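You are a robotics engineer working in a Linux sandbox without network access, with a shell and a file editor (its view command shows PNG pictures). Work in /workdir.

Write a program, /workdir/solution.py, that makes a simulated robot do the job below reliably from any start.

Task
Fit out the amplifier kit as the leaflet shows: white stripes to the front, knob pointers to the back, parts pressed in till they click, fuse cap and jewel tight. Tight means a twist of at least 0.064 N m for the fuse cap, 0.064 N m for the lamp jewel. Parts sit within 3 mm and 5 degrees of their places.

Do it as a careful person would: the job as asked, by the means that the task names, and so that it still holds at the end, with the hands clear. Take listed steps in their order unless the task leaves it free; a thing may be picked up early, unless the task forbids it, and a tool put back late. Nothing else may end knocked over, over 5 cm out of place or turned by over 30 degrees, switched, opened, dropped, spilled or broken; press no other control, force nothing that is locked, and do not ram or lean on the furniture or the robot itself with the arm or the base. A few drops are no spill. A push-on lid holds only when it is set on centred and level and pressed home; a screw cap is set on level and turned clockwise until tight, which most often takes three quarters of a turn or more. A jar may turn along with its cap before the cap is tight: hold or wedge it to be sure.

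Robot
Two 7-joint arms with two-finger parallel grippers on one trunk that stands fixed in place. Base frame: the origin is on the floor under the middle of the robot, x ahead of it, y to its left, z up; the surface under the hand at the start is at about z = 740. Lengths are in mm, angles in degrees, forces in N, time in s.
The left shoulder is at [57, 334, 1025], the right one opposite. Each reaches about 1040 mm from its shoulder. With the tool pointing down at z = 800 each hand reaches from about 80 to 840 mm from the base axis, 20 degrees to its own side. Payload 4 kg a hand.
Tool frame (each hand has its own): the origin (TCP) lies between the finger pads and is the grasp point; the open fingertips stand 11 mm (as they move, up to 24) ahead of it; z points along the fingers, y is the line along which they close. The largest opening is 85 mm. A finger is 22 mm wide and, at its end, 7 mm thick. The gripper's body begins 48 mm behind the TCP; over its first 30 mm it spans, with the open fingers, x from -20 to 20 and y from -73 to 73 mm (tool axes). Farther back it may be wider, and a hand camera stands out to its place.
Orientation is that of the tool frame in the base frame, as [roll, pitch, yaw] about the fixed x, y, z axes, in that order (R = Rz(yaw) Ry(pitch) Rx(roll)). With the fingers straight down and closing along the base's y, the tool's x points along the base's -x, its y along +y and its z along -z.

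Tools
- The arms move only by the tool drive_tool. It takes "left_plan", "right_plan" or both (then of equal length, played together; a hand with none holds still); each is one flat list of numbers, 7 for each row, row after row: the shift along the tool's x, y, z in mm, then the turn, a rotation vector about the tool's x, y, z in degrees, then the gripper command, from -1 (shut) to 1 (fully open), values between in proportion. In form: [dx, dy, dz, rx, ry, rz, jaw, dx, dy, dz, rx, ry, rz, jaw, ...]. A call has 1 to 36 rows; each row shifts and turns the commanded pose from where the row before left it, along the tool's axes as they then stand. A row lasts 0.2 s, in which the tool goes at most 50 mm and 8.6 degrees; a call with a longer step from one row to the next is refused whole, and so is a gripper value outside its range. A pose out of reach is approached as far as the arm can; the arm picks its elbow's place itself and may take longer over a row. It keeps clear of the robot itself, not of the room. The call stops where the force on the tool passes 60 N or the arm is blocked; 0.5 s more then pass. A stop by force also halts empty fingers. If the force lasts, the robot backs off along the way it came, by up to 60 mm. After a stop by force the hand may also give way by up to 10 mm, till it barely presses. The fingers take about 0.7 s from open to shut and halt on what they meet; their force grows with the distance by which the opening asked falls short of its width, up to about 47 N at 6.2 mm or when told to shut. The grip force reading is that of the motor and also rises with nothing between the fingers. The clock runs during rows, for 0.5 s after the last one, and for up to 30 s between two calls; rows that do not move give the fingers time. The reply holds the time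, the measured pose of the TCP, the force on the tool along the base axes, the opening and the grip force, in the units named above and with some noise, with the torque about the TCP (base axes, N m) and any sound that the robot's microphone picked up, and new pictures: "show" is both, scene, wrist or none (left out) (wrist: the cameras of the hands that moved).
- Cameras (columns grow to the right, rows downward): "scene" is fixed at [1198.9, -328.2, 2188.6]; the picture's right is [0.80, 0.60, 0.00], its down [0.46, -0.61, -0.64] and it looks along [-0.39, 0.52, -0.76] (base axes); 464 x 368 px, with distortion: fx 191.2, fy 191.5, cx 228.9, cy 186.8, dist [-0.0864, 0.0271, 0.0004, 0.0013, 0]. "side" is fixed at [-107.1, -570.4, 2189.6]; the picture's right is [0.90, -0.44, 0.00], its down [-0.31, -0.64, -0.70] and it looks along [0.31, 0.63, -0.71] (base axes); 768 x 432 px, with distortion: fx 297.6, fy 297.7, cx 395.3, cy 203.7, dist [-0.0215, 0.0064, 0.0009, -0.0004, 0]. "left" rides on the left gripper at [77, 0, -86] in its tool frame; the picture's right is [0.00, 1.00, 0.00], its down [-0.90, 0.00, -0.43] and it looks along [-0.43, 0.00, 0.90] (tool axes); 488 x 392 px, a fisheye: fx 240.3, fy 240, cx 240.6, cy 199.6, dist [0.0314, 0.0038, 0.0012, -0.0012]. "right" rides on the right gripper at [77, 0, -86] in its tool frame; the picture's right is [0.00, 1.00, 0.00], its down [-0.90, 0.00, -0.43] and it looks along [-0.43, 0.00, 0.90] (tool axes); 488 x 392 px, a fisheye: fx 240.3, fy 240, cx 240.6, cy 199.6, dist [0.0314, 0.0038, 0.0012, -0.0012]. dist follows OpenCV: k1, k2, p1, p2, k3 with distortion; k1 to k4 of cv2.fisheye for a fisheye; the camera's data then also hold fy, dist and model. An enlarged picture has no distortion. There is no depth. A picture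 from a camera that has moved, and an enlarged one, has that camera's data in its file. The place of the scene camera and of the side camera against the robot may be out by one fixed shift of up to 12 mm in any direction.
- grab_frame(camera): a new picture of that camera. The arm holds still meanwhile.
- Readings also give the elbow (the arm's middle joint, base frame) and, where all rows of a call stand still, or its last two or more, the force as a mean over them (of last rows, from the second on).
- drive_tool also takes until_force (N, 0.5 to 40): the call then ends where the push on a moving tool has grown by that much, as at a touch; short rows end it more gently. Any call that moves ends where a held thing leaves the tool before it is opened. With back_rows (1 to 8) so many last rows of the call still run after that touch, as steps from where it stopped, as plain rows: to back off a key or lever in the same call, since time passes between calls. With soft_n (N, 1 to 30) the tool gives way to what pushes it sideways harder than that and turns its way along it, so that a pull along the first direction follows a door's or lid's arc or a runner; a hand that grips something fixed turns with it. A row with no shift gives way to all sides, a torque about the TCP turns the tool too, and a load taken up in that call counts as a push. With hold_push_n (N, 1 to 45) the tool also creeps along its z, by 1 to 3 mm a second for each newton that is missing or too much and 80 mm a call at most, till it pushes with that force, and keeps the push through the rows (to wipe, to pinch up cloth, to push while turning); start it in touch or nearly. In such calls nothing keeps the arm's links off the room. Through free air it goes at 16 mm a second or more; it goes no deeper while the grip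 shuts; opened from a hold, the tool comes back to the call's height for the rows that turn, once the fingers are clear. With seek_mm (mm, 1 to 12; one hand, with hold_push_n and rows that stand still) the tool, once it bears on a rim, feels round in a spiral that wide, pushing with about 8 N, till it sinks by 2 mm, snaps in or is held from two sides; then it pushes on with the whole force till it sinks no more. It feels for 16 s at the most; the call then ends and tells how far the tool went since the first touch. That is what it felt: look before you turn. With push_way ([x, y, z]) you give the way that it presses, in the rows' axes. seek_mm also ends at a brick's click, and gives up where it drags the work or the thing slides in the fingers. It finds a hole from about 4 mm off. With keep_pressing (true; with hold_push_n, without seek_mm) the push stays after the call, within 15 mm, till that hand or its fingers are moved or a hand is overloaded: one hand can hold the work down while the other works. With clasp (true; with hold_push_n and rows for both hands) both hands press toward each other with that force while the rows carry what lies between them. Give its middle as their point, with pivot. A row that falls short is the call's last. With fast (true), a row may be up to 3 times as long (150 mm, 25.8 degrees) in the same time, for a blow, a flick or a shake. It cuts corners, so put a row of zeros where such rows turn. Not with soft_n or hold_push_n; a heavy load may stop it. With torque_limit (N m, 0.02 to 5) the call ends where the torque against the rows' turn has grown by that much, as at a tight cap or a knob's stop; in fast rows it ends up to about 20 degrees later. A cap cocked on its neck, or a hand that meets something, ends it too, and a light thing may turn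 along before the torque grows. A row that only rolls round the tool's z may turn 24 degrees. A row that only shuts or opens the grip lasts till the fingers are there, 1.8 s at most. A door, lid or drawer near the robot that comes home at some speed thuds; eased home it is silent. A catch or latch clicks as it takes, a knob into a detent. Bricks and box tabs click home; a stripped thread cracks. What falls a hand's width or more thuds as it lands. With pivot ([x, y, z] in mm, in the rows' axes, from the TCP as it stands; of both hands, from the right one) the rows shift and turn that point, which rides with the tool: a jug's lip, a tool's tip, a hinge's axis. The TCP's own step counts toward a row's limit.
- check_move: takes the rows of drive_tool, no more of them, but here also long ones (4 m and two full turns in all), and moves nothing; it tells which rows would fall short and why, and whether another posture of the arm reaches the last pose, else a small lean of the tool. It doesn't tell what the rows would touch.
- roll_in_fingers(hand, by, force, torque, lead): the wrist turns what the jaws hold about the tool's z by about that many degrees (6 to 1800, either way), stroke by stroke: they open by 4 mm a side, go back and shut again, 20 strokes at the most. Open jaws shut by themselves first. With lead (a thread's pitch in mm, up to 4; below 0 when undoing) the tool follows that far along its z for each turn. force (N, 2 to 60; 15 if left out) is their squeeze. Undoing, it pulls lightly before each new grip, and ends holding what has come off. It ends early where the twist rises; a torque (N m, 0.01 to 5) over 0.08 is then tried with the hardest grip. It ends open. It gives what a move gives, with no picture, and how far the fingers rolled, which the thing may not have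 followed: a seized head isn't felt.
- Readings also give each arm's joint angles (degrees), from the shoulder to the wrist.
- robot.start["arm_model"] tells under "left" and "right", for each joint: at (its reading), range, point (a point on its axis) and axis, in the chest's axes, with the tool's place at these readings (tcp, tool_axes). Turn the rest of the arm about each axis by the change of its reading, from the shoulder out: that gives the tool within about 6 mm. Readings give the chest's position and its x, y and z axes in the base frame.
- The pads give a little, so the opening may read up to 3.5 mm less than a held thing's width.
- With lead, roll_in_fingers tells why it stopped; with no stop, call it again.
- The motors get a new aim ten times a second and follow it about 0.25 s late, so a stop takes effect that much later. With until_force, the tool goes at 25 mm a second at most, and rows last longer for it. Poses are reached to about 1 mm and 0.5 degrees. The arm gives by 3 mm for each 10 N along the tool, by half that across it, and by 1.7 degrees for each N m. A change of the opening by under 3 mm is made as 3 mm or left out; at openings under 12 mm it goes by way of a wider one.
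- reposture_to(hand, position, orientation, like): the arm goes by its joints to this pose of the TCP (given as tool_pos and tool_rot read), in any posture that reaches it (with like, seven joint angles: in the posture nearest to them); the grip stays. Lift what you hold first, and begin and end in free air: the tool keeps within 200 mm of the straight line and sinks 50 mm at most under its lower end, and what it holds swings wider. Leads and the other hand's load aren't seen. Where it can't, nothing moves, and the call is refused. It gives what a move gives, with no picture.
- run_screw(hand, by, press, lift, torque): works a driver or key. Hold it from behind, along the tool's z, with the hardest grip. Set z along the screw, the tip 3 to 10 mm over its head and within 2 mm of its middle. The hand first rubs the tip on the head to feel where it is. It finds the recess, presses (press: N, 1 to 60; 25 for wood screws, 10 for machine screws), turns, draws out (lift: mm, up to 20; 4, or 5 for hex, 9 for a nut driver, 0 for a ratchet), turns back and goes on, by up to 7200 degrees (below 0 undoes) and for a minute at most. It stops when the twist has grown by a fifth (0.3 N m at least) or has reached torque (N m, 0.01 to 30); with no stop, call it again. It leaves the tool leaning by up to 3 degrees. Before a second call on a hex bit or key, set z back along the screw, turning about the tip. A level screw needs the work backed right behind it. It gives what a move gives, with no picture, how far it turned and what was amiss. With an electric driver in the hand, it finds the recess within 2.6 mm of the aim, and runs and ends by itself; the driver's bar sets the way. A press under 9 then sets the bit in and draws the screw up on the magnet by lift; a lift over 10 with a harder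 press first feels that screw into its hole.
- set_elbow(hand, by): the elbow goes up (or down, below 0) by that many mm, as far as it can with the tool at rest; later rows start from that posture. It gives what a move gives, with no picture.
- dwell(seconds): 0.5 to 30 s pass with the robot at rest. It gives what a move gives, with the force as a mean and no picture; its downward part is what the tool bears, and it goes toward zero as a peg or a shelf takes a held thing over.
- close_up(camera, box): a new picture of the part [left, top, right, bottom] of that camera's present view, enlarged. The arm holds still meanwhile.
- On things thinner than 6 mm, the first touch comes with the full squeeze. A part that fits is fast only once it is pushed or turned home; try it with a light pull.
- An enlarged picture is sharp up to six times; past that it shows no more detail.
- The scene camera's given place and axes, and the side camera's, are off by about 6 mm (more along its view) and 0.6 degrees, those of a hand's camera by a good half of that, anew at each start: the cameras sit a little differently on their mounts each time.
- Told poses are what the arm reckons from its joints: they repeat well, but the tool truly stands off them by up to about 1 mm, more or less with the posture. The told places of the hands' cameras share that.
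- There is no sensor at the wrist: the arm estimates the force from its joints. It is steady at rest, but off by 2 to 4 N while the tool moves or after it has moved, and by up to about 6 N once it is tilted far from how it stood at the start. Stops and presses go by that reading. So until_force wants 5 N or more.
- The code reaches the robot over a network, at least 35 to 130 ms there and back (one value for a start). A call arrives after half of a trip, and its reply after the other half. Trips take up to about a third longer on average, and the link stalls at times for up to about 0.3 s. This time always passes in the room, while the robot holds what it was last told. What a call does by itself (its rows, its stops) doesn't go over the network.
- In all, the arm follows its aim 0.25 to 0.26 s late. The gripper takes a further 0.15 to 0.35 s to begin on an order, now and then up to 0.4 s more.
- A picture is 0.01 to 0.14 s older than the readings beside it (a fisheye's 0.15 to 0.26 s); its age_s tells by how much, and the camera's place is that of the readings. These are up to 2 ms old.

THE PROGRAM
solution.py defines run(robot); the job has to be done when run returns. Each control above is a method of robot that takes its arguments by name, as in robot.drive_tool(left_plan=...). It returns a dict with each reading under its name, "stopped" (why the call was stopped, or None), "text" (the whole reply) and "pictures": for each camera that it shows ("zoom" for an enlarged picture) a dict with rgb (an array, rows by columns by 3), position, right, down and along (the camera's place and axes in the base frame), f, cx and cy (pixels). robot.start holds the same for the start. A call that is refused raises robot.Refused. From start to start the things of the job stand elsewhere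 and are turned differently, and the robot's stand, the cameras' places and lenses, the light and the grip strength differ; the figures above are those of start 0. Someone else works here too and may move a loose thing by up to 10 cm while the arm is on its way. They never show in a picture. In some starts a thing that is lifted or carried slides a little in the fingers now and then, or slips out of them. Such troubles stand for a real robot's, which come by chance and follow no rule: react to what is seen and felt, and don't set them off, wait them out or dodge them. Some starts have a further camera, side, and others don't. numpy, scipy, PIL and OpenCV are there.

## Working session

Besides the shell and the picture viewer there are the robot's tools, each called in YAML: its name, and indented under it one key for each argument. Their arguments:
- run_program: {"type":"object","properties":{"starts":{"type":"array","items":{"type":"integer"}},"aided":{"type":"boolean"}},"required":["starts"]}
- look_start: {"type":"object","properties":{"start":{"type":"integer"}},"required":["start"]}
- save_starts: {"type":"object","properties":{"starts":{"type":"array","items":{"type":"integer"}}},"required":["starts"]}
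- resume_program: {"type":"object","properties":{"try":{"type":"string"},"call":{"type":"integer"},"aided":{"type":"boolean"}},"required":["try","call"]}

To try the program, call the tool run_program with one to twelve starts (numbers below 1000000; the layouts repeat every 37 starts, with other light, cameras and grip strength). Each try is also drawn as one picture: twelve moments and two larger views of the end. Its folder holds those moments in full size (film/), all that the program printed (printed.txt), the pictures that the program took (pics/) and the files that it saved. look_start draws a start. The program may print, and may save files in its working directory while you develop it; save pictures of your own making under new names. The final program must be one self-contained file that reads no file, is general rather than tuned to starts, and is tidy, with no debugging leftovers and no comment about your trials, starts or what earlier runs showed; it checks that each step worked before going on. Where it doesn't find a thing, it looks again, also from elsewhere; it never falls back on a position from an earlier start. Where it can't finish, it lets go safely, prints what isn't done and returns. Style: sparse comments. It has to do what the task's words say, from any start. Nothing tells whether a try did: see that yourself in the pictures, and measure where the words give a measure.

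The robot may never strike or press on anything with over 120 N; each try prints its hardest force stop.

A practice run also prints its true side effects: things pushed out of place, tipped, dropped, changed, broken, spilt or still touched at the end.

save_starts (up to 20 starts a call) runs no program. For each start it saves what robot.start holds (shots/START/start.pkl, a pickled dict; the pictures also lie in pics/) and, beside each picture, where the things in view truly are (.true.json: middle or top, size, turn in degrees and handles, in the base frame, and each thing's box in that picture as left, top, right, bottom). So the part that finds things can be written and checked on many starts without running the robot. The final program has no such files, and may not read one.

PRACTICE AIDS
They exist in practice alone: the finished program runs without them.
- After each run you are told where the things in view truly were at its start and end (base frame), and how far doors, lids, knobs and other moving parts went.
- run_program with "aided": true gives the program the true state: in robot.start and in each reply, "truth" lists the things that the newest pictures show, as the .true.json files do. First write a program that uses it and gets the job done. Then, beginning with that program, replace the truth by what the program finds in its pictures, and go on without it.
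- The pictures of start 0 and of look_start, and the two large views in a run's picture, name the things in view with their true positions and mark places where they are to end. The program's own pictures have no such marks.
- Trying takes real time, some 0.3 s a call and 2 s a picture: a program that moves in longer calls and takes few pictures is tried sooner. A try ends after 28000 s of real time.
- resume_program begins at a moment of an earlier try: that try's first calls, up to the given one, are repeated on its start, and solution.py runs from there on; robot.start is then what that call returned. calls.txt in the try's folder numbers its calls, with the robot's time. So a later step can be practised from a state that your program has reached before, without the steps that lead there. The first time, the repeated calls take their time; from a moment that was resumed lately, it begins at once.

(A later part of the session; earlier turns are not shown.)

View /workdir/dev/a.png

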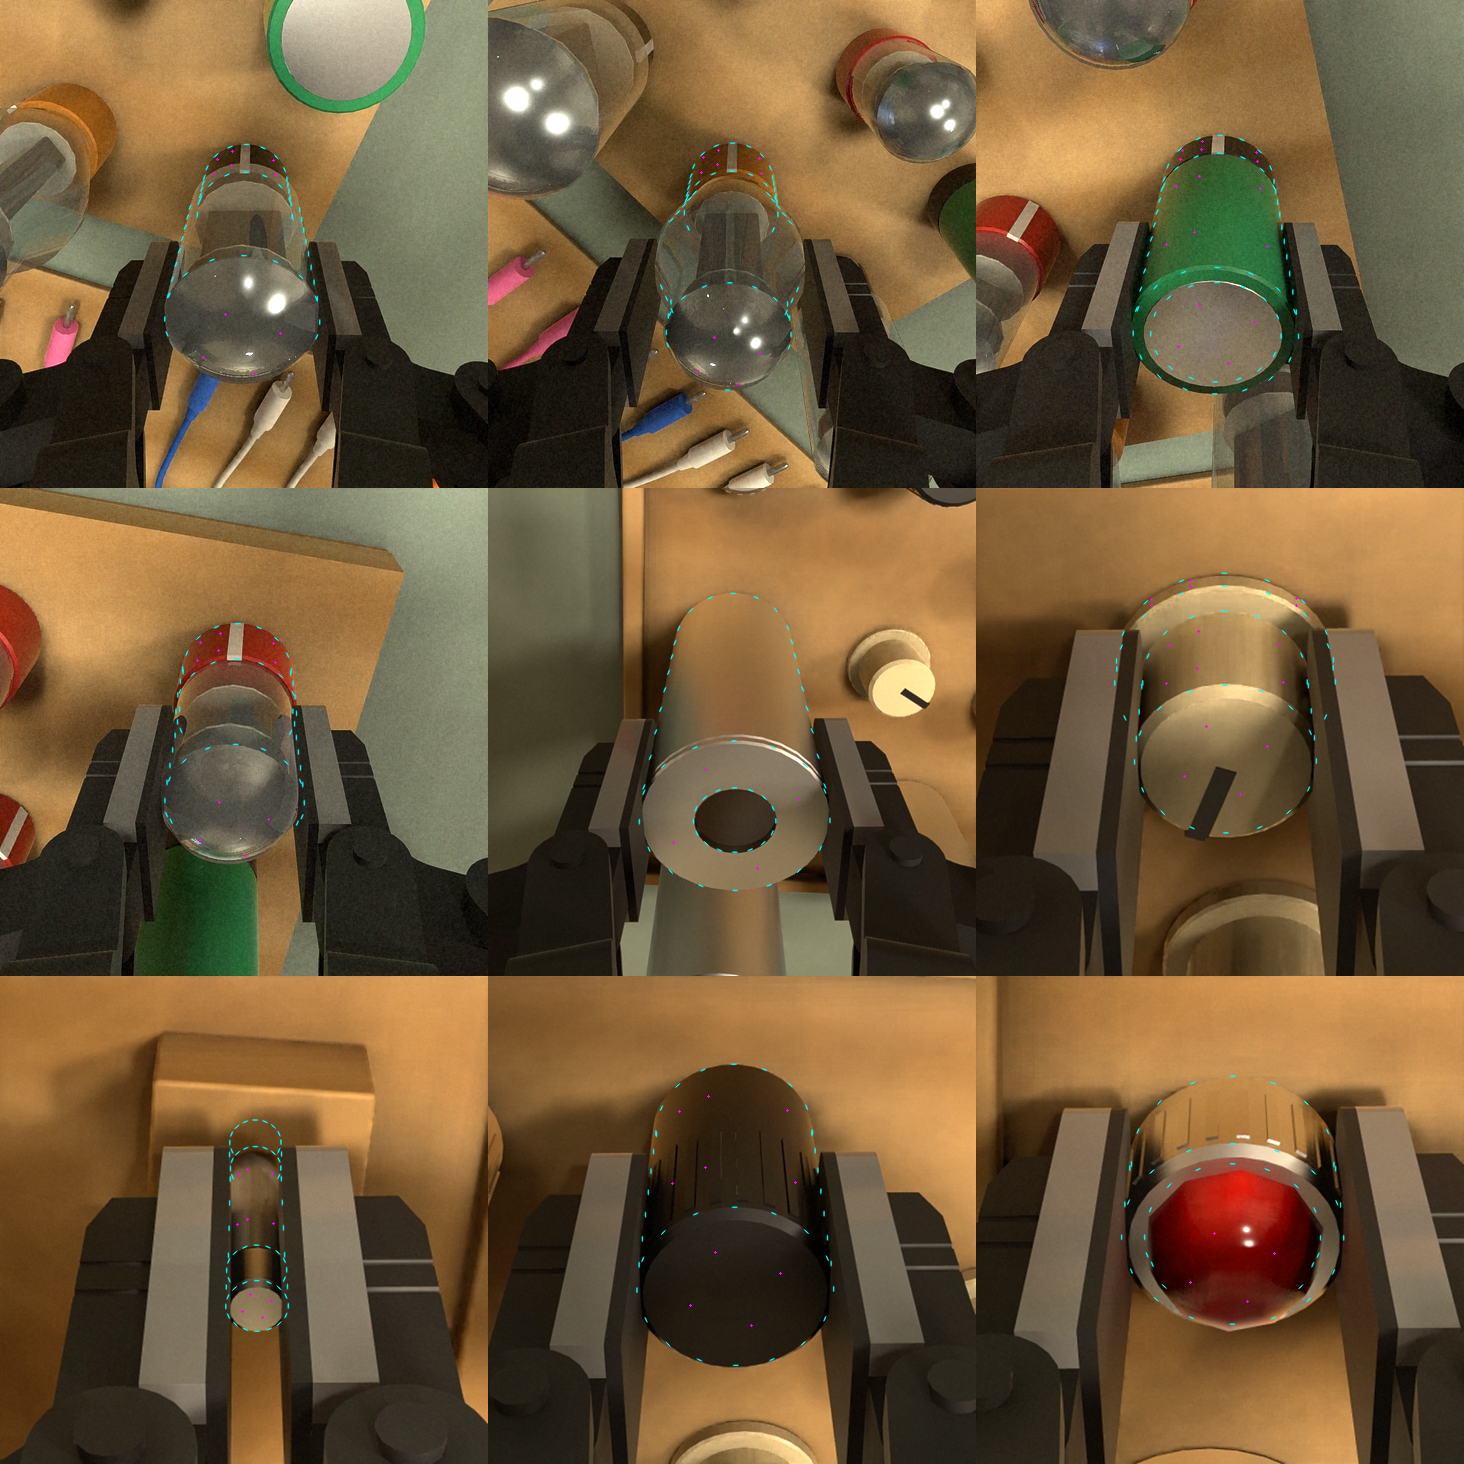

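```bash
cd /workdir && ls -la src dev && cat dev/build.sh
```

```text
dev:
total 4352
drwxr-xr-x 2 agent agent    4096 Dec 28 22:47 .
drwxr-xr-x 8 agent agent    4096 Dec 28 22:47 ..
-rw-r--r-- 1 agent agent 3108944 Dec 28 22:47 a.png
-rw-r--r-- 1 agent agent 1260010 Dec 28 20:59 b.png
-rw-r--r-- 1 agent agent     415 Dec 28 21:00 ba.pkl
-rw-r--r-- 1 agent agent    2764 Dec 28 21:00 ba.py
-rw-r--r-- 1 agent agent    1007 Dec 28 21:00 ba2.py
-rwxr-xr-x 1 agent agent     167 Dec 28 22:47 build.sh
-rw-r--r-- 1 agent agent     734 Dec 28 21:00 cam.py
-rw-r--r-- 1 agent agent    1001 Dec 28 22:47 draw.py
-rw-r--r-- 1 agent agent    1324 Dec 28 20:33 head.py
-rw-r--r-- 1 agent agent    7931 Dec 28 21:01 lib0.py
-rw-r--r-- 1 agent agent   13201 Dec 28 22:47 main.py
-rw-r--r-- 1 agent agent     725 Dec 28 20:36 mont.py
-rw-r--r-- 1 agent agent    1528 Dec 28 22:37 reach.py
-rw-r--r-- 1 agent agent     442 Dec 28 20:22 summ.py
-rw-r--r-- 1 agent agent     760 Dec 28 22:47 t1.py
-rw-r--r-- 1 agent agent     534 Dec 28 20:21 truth.py

src:
total 24
drwxr-xr-x 2 agent agent 4096 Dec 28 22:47 .
drwxr-xr-x 8 agent agent 4096 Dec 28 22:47 ..
-rw-r--r-- 1 agent agent 3683 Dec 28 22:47 a_base.py
-rw-r--r-- 1 agent agent 9518 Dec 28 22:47 b_vision.py
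#!/bin/bash
cd /workdir; cat src/[a-y]_*.py > dev/main.py
if [ "$1" == "final" ]; then cp dev/main.py solution.py; else cat dev/main.py ${1:+dev/$1} > solution.py; fi
```

```bash
cd /workdir && cat src/a_base.py src/b_vision.py
```

```text
"""Fits out the amplifier kit: finds the parts with the hand cameras and seats them in the leaflet's order."""
from dataclasses import dataclass

import cv2
import numpy as np
from scipy.optimize import least_squares
from scipy.spatial.transform import Rotation

UP = np.array([0., 0., 1.])
TABLE, TRAY_FLOOR, TRAY_RIM, BLOCK_TOP, DECK, SOCKET_TOP = 740., 746., 756., 757.5, 796., 811.
SPIGOT = 12.


@dataclass
class Kind:
    """A part as a solid of revolution, with heights counted from its lower end."""
    walls: list         # (from height, radius, to height, radius, colour)
    face: tuple         # colour of the top, its dome's height and radius, radius of a ring on it
    grip: tuple         # height at which it is held, its width there, lowest height for a fingertip
    rim: float          # height at which its lower end meets its place
    seat: float         # height of its lower end when home
    count: int = 1
    plug: bool = False
    keyed: bool = False

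    @property
    def length(self):
        return self.walls[-1][2] + self.face[1]

    @property
    def radius(self):
        return max(max(w[1], w[3]) for w in self.walls)


KINDS = {
    'rectifier': Kind([(12, 16, 37.5, 16, 'orange'), (37.5, 14.5, 67, 21.5, 'glass'), (67, 21.5, 84, 14.5, 'glass'),
                       (84, 14.5, 94, 14.5, 'glass')], ('metal', 10, 14.5, 0), (68, 43, 40), 811, 797.8, 1, True, True),
    'output': Kind([(12, 16, 37.5, 16, 'black'), (37.5, 18.5, 89, 18.5, 'glass')],
                   ('metal', 9.5, 18.5, 0), (70, 37, 40), 811, 797.8, 2, True, True),
    'capacitor': Kind([(12, 16.5, 24, 16.5, 'black'), (24, 16.5, 74, 16.5, 'green')],
                      ('metal', 0, 0, 13), (55, 33, 26), 811, 797.8, 2, True, True),
    'preamp': Kind([(12, 14.5, 31.5, 14.5, 'red'), (31.5, 13.5, 63, 13.5, 'glass')],
                   ('metal', 9, 13.5, 0), (50, 27, 33), 811, 797.8, 4, True, True),
    'shield': Kind([(0, 18.5, 80, 18.5, None)], ('metal', 0, 0, 8), (64, 37, 30), 811, 796, 4),
    'fuse': Kind([(0, 3.15, 6, 3.15, None), (6, 3, 26, 3, 'cream'), (26, 3.15, 32, 3.15, None)],
                 ('metal', 0, 0, 0), (27, 6.3, 17.5), 812, 796),
    'cap': Kind([(0, 11.5, 36, 11.5, 'black')], ('black', 0, 0, 0), (27, 23, 12), 812, 799),
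    'jewel': Kind([(0, 12, 14, 12, None)], ('red', 6, 9.5, 0), (10, 24, 1.5), 803, 799),
    'knob': Kind([(0, 13, 3, 13, 'cream'), (3, 9.7, 18, 9.7, 'cream')], ('cream', 0, 0, 0), (13, 19.3, 3.8), 810, 798,
                 4, keyed=True),
}

# Places in the chassis frame (x along it, y to its back), grouped as the leaflet's steps.
STEPS = [
    [('rectifier', -72, 64), ('output', 0, 64), ('output', 72, 64)],
    [('capacitor', -160, -8), ('capacitor', 160, -8)],
    [('preamp', x, -4) for x in (-90, -30, 30, 90)],
    [('shield', x, -4) for x in (-90, -30, 30, 90)],
    [('fuse', -162, -70)],
    [('cap', -162, -70), ('jewel', 162, -70)],
    [('knob', x, -66) for x in (-90, -30, 30, 90)],
]
SOCKETS = np.array([place[1:] for step in STEPS[:3] for place in step], float)


def rot(axis, degrees):
    return Rotation.from_rotvec(np.multiply.outer(degrees, axis), degrees=True).as_matrix()


def unit(v):
    return v / (np.linalg.norm(v, axis=-1, keepdims=True) + 1e-9)


def heading(degrees):
    a = np.radians(degrees)
    return np.stack([np.cos(a), np.sin(a), 0 * a], -1)


def bearing(v):
    return np.degrees(np.arctan2(v[..., 1], v[..., 0]))


def wrap(degrees):
    return (degrees + 180) % 360 - 180


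def grid(*axes):
    return np.stack(np.meshgrid(*axes, indexing='ij'), -1).reshape(-1, len(axes)).astype(float)


def ramp(x, zero, one):
    return np.clip((x - zero) / (one - zero), 0, 1)


# ---------------------------------------------------------------- pictures

BINS = 8
COLOURS = ['red', 'orange', 'green', 'black', 'cream', 'metal', 'wood']


class View:
    """An undistorted picture with its camera; `fix` corrects the camera's place on its mount."""

    def __init__(self, picture, fix=np.zeros(6)):
        self.picture, self.rgb, self.f = picture, picture['rgb'], picture['f']
        self.centre = np.array([picture['cx'], picture['cy']]) - 0.5
        self.cache = {}
        self.correct(fix)

    def correct(self, fix):
        u, _, v = np.linalg.svd(np.stack([self.picture[k] for k in ('right', 'down', 'along')], 1))
        self.eye = self.picture['position'] + u @ v @ fix[:3]
        self.axes = u @ v @ Rotation.from_rotvec(fix[3:], degrees=True).as_matrix()
        return self

    def project(self, points):
        c = (points - self.eye) @ self.axes
        return self.centre + self.f * c[..., :2] / np.maximum(c[..., 2:], 1)

    def sees(self, points, border=0):
        uv = self.project(points)
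        return ((uv >= border) & (uv <= np.array(self.rgb.shape[1::-1]) - 1 - border)).all(-1)

    def sample(self, points, image=None):
        uv = self.project(points).astype(np.float32)
        return cv2.remap(self.rgb if image is None else image, uv[..., 0], uv[..., 1], cv2.INTER_LINEAR)

    def plan(self, middle, half, step, yaw=0., image=None):
        """The picture as seen on the level plane through `middle`; columns run along x, rows along y."""
        g = np.arange(-half, half + step / 2, step)
        return self.sample(middle + g[None, :, None] * heading(yaw) + g[:, None, None] * heading(yaw + 90), image)

    def logs(self, blur):
        return np.log(cv2.GaussianBlur(self.rgb.astype(np.float32), (0, 0), blur) + 6)

    def colours(self):
        if 'colours' not in self.cache:
            logs = self.logs(1.0)
            u, v = logs[..., 0] - logs[..., 1], logs[..., 2] - logs[..., 1]
            light = logs.max(-1) - np.percentile(logs[..., 1], 65)

            def near(u0, v0, du, dv):
                return ramp(np.hypot((u - u0) / du, (v - v0) / dv), 1.6, 0.8)
            self.cache['colours'] = dict(
                red=ramp(u, 0.5, 0.75) * ramp(v, -0.85, -0.65),
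                orange=ramp(u, 0.3, 0.42) * ramp(v, -0.65, -0.85),
                green=ramp(u, -0.1, -0.25) * ramp(v, -0.3, -0.45),
                black=ramp(light, -0.3, -0.7) * ramp(np.hypot(u - 0.08, v + 0.15), 0.4, 0.25),
                cream=near(0.15, -0.36, 0.12, 0.14) * ramp(light, -0.5, 0.1),
                metal=near(0.08, -0.17, 0.14, 0.14) * ramp(light, -1.1, -0.7),
                wood=near(0.33, -0.58, 0.15, 0.2))
        return self.cache['colours']

    def evidence(self, spread):
        """Maps of edges by direction, each widened to about `spread` pixels, then maps of colours."""
        spread = max(1, round(spread))
        if spread not in self.cache:
            if 'edges' not in self.cache:
                self.cache['edges'] = thin_edges(self.logs(1.1))
            strength, angle = self.cache['edges']
            disc = cv2.getStructuringElement(cv2.MORPH_ELLIPSE, (2 * spread + 1,) * 2)
            maps = []
            for b in range(BINS):
                edge = strength * ramp(np.cos(2 * angle - 2 * np.pi * b / BINS), 0.45, 0.87)
                maps.append(cv2.GaussianBlur(cv2.dilate(edge, disc), (0, 0), 0.3 + 0.45 * spread))
            maps = (255 * np.array(maps + [self.colours()[c] for c in COLOURS])).astype(np.uint8)
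            maps[:, [0, -1]] = maps[:, :, [0, -1]] = 0
            self.cache[spread] = maps
        return self.cache[spread]


def thin_edges(logs):
    gx, gy = cv2.Sobel(logs, -1, 1, 0, scale=1 / 8), cv2.Sobel(logs, -1, 0, 1, scale=1 / 8)
    xx, yy, xy = (gx * gx).sum(-1), (gy * gy).sum(-1), (gx * gy).sum(-1)
    angle = 0.5 * np.arctan2(2 * xy, xx - yy)
    size = np.sqrt(0.5 * (xx + yy + np.hypot(xx - yy, 2 * xy)))
    y, x = np.indices(size.shape, np.float32)
    crest = np.ones(size.shape, bool)
    for s in (-1, 1):
        crest &= size >= cv2.remap(size, x + s * np.cos(angle), y + s * np.sin(angle), cv2.INTER_LINEAR)
    noise = max(np.percentile(size, 25), 0.002)
    return crest * ramp(size, 2.5 * noise, 2.5 * noise + 0.04) ** 0.7, angle


# ---------------------------------------------------------------- outlines of the parts

def marks_of(kind):
    """Rows of (height, radius, angle, slope, role, length, map): role 0 flank, 1 ring, 2 dome, 3 colour."""
    rows, rings = [], {}
    for z0, r0, z1, r1, colour in kind.walls:
        trust = 0.5 if colour == 'glass' else 1
        n = int(np.clip((z1 - z0) / 5, 1, 8))
        for t in (np.arange(n) + 0.5) / n:
            rows += [(z0 + t * (z1 - z0), r0 + t * (r1 - r0), s, (r1 - r0) / (z1 - z0), 0, trust * (z1 - z0) / n, 0)
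                     for s in (-1, 1)]
        if colour != 'glass':
            rings.update({(z0, round(r0)): r0, (z1, round(r1)): r1})
        if colour in COLOURS:
            rows += [(z0 + t * (z1 - z0), r0, a, 0, 3, (z1 - z0) * r0 / 3, BINS + COLOURS.index(colour))
                     for t in (0.25, 0.75) for a in (-0.7, 0.3, 0.7)]
    colour, height, radius, ring = kind.face
    top, wide = kind.walls[-1][2:4]
    if height:
        rings[top, round(radius)] = radius
        rows += [(top, radius, a, 0, 2, radius * np.pi / 7, 0) for a in np.arange(14) * np.pi / 7]
    if ring:
        rings[top, round(ring)] = ring
    for (z, _), r in rings.items():
        rows += [(z, r, a, 0, 1, r * np.pi / 8, 0) for a in np.arange(16) * np.pi / 8]
    r = 0.5 * (ring + wide) if 0 < ring < wide / 2 else 0.5 * (radius or wide)
    rows += [(top + 0.85 * height, r, a, np.inf, 3, wide ** 2 / (16 if colour == 'metal' else 4),
              BINS + COLOURS.index(colour)) for a in (0.4, 2, 3.5, 5.1)]
    return np.array(rows).T


MARKS = {name: marks_of(kind) for name, kind in KINDS.items()}


def outline(name, view, foot, axis):
    """For each pose, the part's marks in space with their evidence maps and weights."""
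    kind = KINDS[name]
    z, r, angle, slope, role, length, layer = MARKS[name]
    on_top = np.isinf(slope)
    slope = np.where(on_top, 0, slope)
    high = ((view.eye - foot) * axis).sum(-1, keepdims=True)
    out = view.eye - foot - high * axis
    far = np.linalg.norm(out, axis=-1, keepdims=True) + 1e-6
    frame = np.stack([out / far, np.cross(axis, out / far), axis], 1)

    graze = (r + slope * (high - z)) / far
    phi = np.where(role == 0, angle * np.arccos(np.clip(graze, -1, 1)), angle)
    shown = (role != 0) | (abs(graze) < 1)
    c, s, one = np.cos(phi), np.sin(phi), np.ones_like(phi)
    point = np.stack([r * c, r * s, z * one], -1)
    along = np.where((role == 0)[:, None], np.stack([slope * c, slope * s, one], -1), np.stack([-s, c, 0 * one], -1))
    solids = [(w[0], w[2], min(w[1], w[3]) * (0.75 if w[4] == 'glass' else 1)) for w in kind.walls]
    if kind.face[1]:
        dome, (_, height, radius, _) = role == 2, kind.face
        top = kind.walls[-1][2]
        lean = np.arctan2(far, (high - top) * radius / height)
        c, s = c[:, dome], s[:, dome]
        point[:, dome] = np.stack([radius * c * np.cos(lean), radius * s, top - height * c * np.sin(lean)], -1)
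        along[:, dome] = unit(np.stack([-radius * s * np.cos(lean), radius * c, height * s * np.sin(lean)], -1))
        shown[:, dome] = c < 0
        solids.append((top, top + 0.55 * height, 0.9 * radius))

    ray = np.stack([far, 0 * far, high], -1) - point
    nearest = -(point[..., :2] * ray[..., :2]).sum(-1) / ((ray[..., :2] ** 2).sum(-1) + 1e-9)
    rise = np.where(abs(ray[..., 2]) < 1e-3, 1e-3, ray[..., 2])
    for z0, z1, radius in solids:
        a, b = (z0 + 0.3 - point[..., 2]) / rise, (z1 - 0.3 - point[..., 2]) / rise
        a, b = np.maximum(np.minimum(a, b), 0), np.maximum(a, b)
        t = np.clip(nearest, a, b)
        shown &= (b <= a) | (np.hypot(*(point[..., i] + t * ray[..., i] for i in (0, 1))) > radius - 0.3)

    ray = unit(ray)
    facing = np.where(on_top, ray[..., 2], (ray[..., :2] * unit(point[..., :2])).sum(-1))
    weight = shown * length * np.where(role == 3, np.maximum(facing, 0), np.linalg.norm(np.cross(along, ray), axis=-1))
    point = foot[:, None] + point @ frame
    d = view.project(point + along @ frame) - view.project(point)
    bins = np.round(np.arctan2(d[..., 0], -d[..., 1]) * BINS / np.pi).astype(int) % BINS
    for share, chosen in ((0.7, role < 3), (0.3, role == 3)):
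        weight[:, chosen] *= share / (weight[:, chosen].sum(1, keepdims=True) + 1e-6)
    return point, np.where(role == 3, layer.astype(int), bins), weight


def agreement(view, marks, shifts, spread):
    """How well the picture bears out each outline at each shift, from 0 to 1."""
    point, layer, weight = marks
    maps = view.evidence(spread * view.f / np.linalg.norm(point[0, 0] - view.eye))
    _, rows, columns = maps.shape
    a, b = ((point - view.eye) @ view.axes).astype(np.float32), (shifts @ view.axes).astype(np.float32)
    x, y, depth = (a[:, None, :, i] + b[None, :, None, i] for i in range(3))
    scale = np.float32(view.f) / np.maximum(depth, 1)
    x = np.clip(x * scale + np.float32(view.centre[0] + 0.5), 0, columns - 1).astype(np.int32)
    y = np.clip(y * scale + np.float32(view.centre[1] + 0.5), 0, rows - 1).astype(np.int32)
    seen = maps.ravel()[(layer * rows * columns).astype(np.int32)[:, None] + y * columns + x]
    return (seen @ weight.astype(np.float32)[..., None])[..., 0] / 255
```

```bash
cd /workdir && cat dev/lib0.py dev/draw.py dev/mont.py dev/truth.py
```

```text
import numpy as np, pickle
from scipy.spatial.transform import Rotation as Rot
np.set_printoptions(precision=2, suppress=True, linewidth=170)
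UP = np.array([0., 0, 1])
def rot(axis, deg):
    return Rot.from_rotvec(np.asarray(axis, float) * deg, degrees=True).as_matrix()
def R_(yaw, tilt=0):
    """yaw: direction (deg) from the TCP toward the camera; tilt>0 leans the fingers away from the camera side"""
    return rot(UP, yaw) @ np.diag([1., -1, -1]) @ rot([0, 1, 0], -tilt)
LIM = np.array([[-175, 175], [-126, 126], [-175, 175], [2, 145], [-175, 175], [-117, 117], [-175, 175]])
def wrap(a): return (np.asarray(a) + 180) % 360 - 180
def postures(side, p, R):
    M = np.diag([1., side, 1]); p = M @ p; R = M @ R @ np.diag([1., side, 1])
    S = np.array([60, 332, 1025.]); W = p - 309.5 * R[:, 2]; d = W - S; L = np.linalg.norm(d)
    a, b = 420.8, 314.4
    if L > a + b - 1 or L < 245: return np.zeros((0, 8))
    u = d / L; v = UP - u * u[2]; v /= np.linalg.norm(v); w = np.cross(v, u)
    k = (a * a - b * b + L * L) / (2 * L); out = []
    for psi in np.radians(np.arange(-60, 81, 5)):
        E = k * u + np.sqrt(a * a - k * k) * (v * np.cos(psi) + w * np.sin(psi))
        e, f = E / a, (d - E) / b
        q1 = np.degrees(np.arctan2(e[1], e[0])); q2 = np.degrees(np.arccos(e[2]))
        A = rot(UP, q1) @ rot([0, 1, 0], q2); g = A.T @ f
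        q3 = np.degrees(np.arctan2(g[1], g[0])); q4 = np.degrees(np.arccos(g[2]))
        A = A @ rot(UP, q3) @ rot([0, 1, 0], q4); G = A.T @ R @ np.diag([-1., -1, 1])
        q5 = np.degrees(np.arctan2(G[1, 2], G[0, 2])); q6 = np.degrees(np.arccos(G[2, 2])); q7 = np.degrees(np.arctan2(G[2, 1], -G[2, 0]))
        out.append([-q1, q2, q3, q4, q5, q6, q7, np.degrees(psi)])
    return np.array(out)
class Arm:
    def __init__(s, robot, name, st):
        s.robot, s.name, s.st = robot, name, st; s.side = 1 if name == 'left' else -1; s.jaw = 1. if s.get('grip_width') > 84 else -1.
    def get(s, k): return np.array(s.st['r'][s.name + '_' + k])
    @property
    def p(s): return s.get('tool_pos')
    @property
    def R(s): return Rot.from_euler('xyz', s.get('tool_rot'), degrees=True).as_matrix()
    def log(s, tag=''):
        r = s.st['r']
        extra = [l for l in r['text'].split('\n') if not l.startswith(('t:', 'left_', 'right_', 'chest', 'left joints', 'right joints'))]
        print(f"{tag} t={r['t']} p={s.p} rpy={s.get('tool_rot')} F={s.get('wrist_force')} M={s.get('wrist_torque')} w={s.get('grip_width')} g={s.get('grasp_force')}", *extra)
    def rows(s, rows, **kw):
        s.st['r'] = s.robot.drive_tool(**{s.name + '_plan': [float(x) for r in rows for x in r]}, **kw)
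        return s.st['r']
    def move(s, p, R=None, step=45, still=1, **kw):
        p0, R0 = s.p, s.R; R = R0 if R is None else R; p = np.array(p, float)
        rv = Rot.from_matrix(R0.T @ R).as_rotvec(degrees=True)
        n = int(max(np.linalg.norm(p - p0) / step, np.linalg.norm(rv) / 8)) + 1
        rows = []; Rc = R0
        for i in range(n):
            rows.append(list(Rc.T @ (p - p0) / n) + list(rv / n) + [s.jaw]); Rc = Rc @ rot(rv / n, 1)
        return s.rows(rows + [[0] * 6 + [s.jaw]] * still, **kw)
    def by(s, d, **kw): return s.move(s.p + d, **kw)
    def grip(s, width):
        s.jaw = float(np.clip(width / 42.5 - 1, -1, 1)); return s.rows([[0] * 6 + [s.jaw]] * 2)
    def go(s, p, R):
        p = np.array(p, float); Q = postures(s.side, p, R)
        m = np.minimum(Q[:, :7] - LIM[:, 0], LIM[:, 1] - Q[:, :7]).min(1)
        q = Q[np.argmax(np.minimum(m, 15) - 0.05 * abs(Q[:, 7] - 25)), :7]
        s.st['r'] = s.robot.reposture_to(hand=s.name, position=[float(x) for x in p], orientation=[float(x) for x in Rot.from_matrix(R).as_euler('xyz', degrees=True)], like=[float(x) for x in q])
        return q
    def snap(s, at=None, size=80):
        if at is None: r = s.robot.grab_frame(camera=s.name)
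        else:
            q = s.R.T @ (np.array(at, float) - s.p) - np.array([77, 0, -86])
            c = np.array([q[1], q @ [-0.903, 0, -0.429], q @ [-0.429, 0, 0.903]])
            rr = np.hypot(c[0], c[1]); th = np.arctan2(rr, c[2]); d = th * (1 + 0.0314 * th ** 2)
            u, v = 240.6 + 240 * d * c[0] / rr, 199.6 + 240 * d * c[1] / rr; k = size / np.linalg.norm(c) * 120
            r = s.robot.close_up(camera=s.name, box=[int(max(0, u - k)), int(max(0, v - k)), int(min(487, u + k)), int(min(391, v + k))])
        r = dict(r); r['hand'] = s.name; r['reading'] = {k: v for k, v in s.st['r'].items() if k.startswith(s.name)}
        s.st['saves'].append(r); pickle.dump(s.st['saves'], open('saves.pkl', 'wb'))
        return r
def setup(robot):
    st = {'r': robot.start, 'saves': []}
    return Arm(robot, 'left', st), Arm(robot, 'right', st)
def things(r, name): return [t for t in r['truth'] if name in t['name']]
def chassis(r):
    t = things(r, 'chassis')[0]; R = rot(UP, t['yaw']); c = np.array(t['centre'][:2] + [0])
    return lambda x, y, z: c + R @ [x, y, z], t['yaw']
import cv2
from scipy.optimize import least_squares
def project(p, X):
    X=np.asarray(X,float)-p['position']
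    c=np.stack([X@p['right'],X@p['down'],X@p['along']],-1)
    if p.get('model')=='fisheye':
        r=np.hypot(c[...,0],c[...,1])+1e-9; th=np.arctan2(r,c[...,2]); k=p['dist']; t2=th*th
        d=th*(1+t2*(k[0]+t2*(k[1]+t2*(k[2]+t2*k[3]))))/r
    else: d=1/c[...,2]
    return np.stack([p['cx']-0.5+p['f']*c[...,0]*d, p['cy']-0.5+p.get('fy',p['f'])*c[...,1]*d],-1)
def corr(p,d):
    B=np.stack([p['right'],p['down'],p['along']],1); U,_,V=np.linalg.svd(B); B=U@V
    q=dict(p); q['position']=p['position']+B@d[:3]; B=B@Rot.from_rotvec(d[3:6],degrees=True).as_matrix()
    q['right'],q['down'],q['along']=B.T
    return q
def patch(p,c,R,half,res):
    g=np.arange(-half,half+res/2,res); X=c+g[None,:,None]*R[:,0]+g[:,None,None]*R[:,1]
    uv=project(p,X).astype(np.float32); h,w=p['rgb'].shape[:2]
    return cv2.remap(p['rgb'],uv[...,0],uv[...,1],cv2.INTER_CUBIC), ((uv>0).all() and (uv[...,0]<w).all() and (uv[...,1]<h).all())
def find(p,c,R,srch=8):
    res=0.25
    g=np.arange(-11.5,11.6,res); x,y=np.meshgrid(g,g); T=np.ones_like(x)
    for a in np.radians(np.arange(22.5,360,45)): T*=np.clip((np.hypot(x-8.73*np.cos(a),y-8.73*np.sin(a))-1.7)/0.6+0.5,0,1)
    M=((np.hypot(x,y)>6)&~((abs(x)<3)&(y<0)&(y>-7.5))&(np.hypot(x,y)<11.5)).astype(np.float32); T=T.astype(np.float32)
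    o,ok=patch(p,c,R,11.5+srch,res)
    if not ok: return
    m=np.nan_to_num(cv2.matchTemplate(o[...,0].astype(np.float32),T,cv2.TM_CCOEFF_NORMED,mask=M))
    j,i=np.unravel_index(m.argmax(),m.shape)
    if m[j,i]<0.7 or min(i,j)<1 or max(i,j)>len(m)-2: return
    f=lambda a,b,c:0.5*(a-c)/(a-2*b+c)
    return c+R@[(i+f(*m[j,i-1:i+2]))*res-srch,(j+f(*m[j-1:j+2,i]))*res-srch,0]
SO=np.array([(-72,64),(0,64),(72,64),(-160,-8),(-90,-4),(-30,-4),(30,-4),(90,-4),(160,-8)],float)
def calibrate(robot,L,R):
    C,cy=chassis(robot.start); V=[]
    R.go([330,-400,1000], R_(180))
    for A in (L,R):
        for (x,y,z,yaw) in ((0,10,960,-90),(0,0,930,-20),(0,0,930,-160)):
            A.go(C(x,y,z), R_(cy+yaw)); A.rows([[0]*6+[1]]*2)
            V.append((A is R,A.snap(C(x,y,806),240)['pictures']['zoom']))
        A.go([330,400*A.side,1000], R_(180))
    x=np.r_[np.zeros(12),C(0,0,0)[:2],cy]
    W=lambda x: np.r_[x[12:14],0]+np.c_[SO,np.full(9,811)]@rot(UP,x[14]).T
    for it in range(2):
        obs=[]
        for n,(h,p) in enumerate(V):
            q=corr(p,x[6*h:6*h+6])
            for k,c in enumerate(W(x)):
                m=find(q,c,rot(UP,x[14]))
                if m is not None: obs.append((n,k,project(q,m),np.linalg.norm(m-q['position'])/q['f']))
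        def f(x):
            Q=[corr(p,x[6*h:6*h+6]) for h,p in V]; w=W(x)
            return np.concatenate([(project(Q[n],w[k])-uv)*sc for n,k,uv,sc in obs])
        r=least_squares(f,x,loss='soft_l1',f_scale=0.5); x=r.x
    print('cal',len(obs),np.sqrt(np.mean(r.fun**2)),list(x.round(3)))
    return x
import numpy as np, cv2
from main import *
def draw(view, items, scale=1, gain=None):
    im=view.rgb.astype(float); im=np.clip(im*(gain or 215/np.percentile(im,99)),0,255).astype(np.uint8)
    im=cv2.resize(im,None,fx=scale,fy=scale,interpolation=cv2.INTER_CUBIC)
    for it in items:
        name,foot,axis=it[:3]
        P,l,w=outline(name,view,np.array([foot],float),np.array([axis],float)); uv=(view.project(P[0])+0.5)*scale-0.5
        for (x,y),b,ww in zip(uv,l[0],w[0]):
            if ww<=1e-4: continue
            if b<BINS:
                a=b*np.pi/BINS; d=np.array([-np.sin(a),np.cos(a)])*2.5
                cv2.line(im,tuple(((np.r_[x,y]-d)*16).astype(int).tolist()),tuple(((np.r_[x,y]+d)*16).astype(int).tolist()),(0,255,255),1,cv2.LINE_AA,4)
            else: cv2.circle(im,(int(x),int(y)),1,(255,0,255),-1)
        if len(it)>3:
            x,y=(view.project(np.array(foot,float))+0.5)*scale; cv2.putText(im,it[3],(int(x)-20,int(y)-8),0,0.4,(255,255,0),1,cv2.LINE_AA)
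    return im
import cv2,numpy as np,pickle
def mont(ims,cols,size=488,out='/workdir/dev/a.png',flip=False,gain=1.0):
    t=[]
    for a in ims:
        if flip: a=a[::-1,::-1]
        h,w=a.shape[:2]; s=size/max(h,w)
        b=cv2.resize(np.ascontiguousarray(a),(int(w*s),int(h*s)),interpolation=cv2.INTER_CUBIC if s>1 else cv2.INTER_AREA)
        if b.ndim==2: b=np.dstack([b]*3)
        c=np.zeros((size,size,3),np.uint8); c[:b.shape[0],:b.shape[1]]=np.clip(b*gain,0,255); t.append(c)
    while len(t)%cols: t.append(np.zeros_like(t[0]))
    a=np.vstack([np.hstack(t[i:i+cols]) for i in range(0,len(t),cols)])
    cv2.imwrite(out,a[...,::-1])
def load(f):
    return [list(s['pictures'].values())[0] for s in pickle.load(open(f,'rb'))]
import json,glob,sys
def truth(s):
    out={}
    for f in sorted(glob.glob(f'/workdir/shots/{s}/pics/*.true.json')):
        for t in json.load(open(f))['things']:
            out[(t['name'],tuple(t['centre']))]=t
    return [out[k] for k in sorted(out)]
if __name__=='__main__':
    for s in sys.argv[1:]:
        print('start',s)
        for t in truth(s): print('  ',t['name'],t['centre'],t['size'],t['yaw'],t['tilt'],t['foot_top_z'],{k:v for k,v in t.items() if k not in('name','centre','size','yaw','tilt','foot_top_z','box')})
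```

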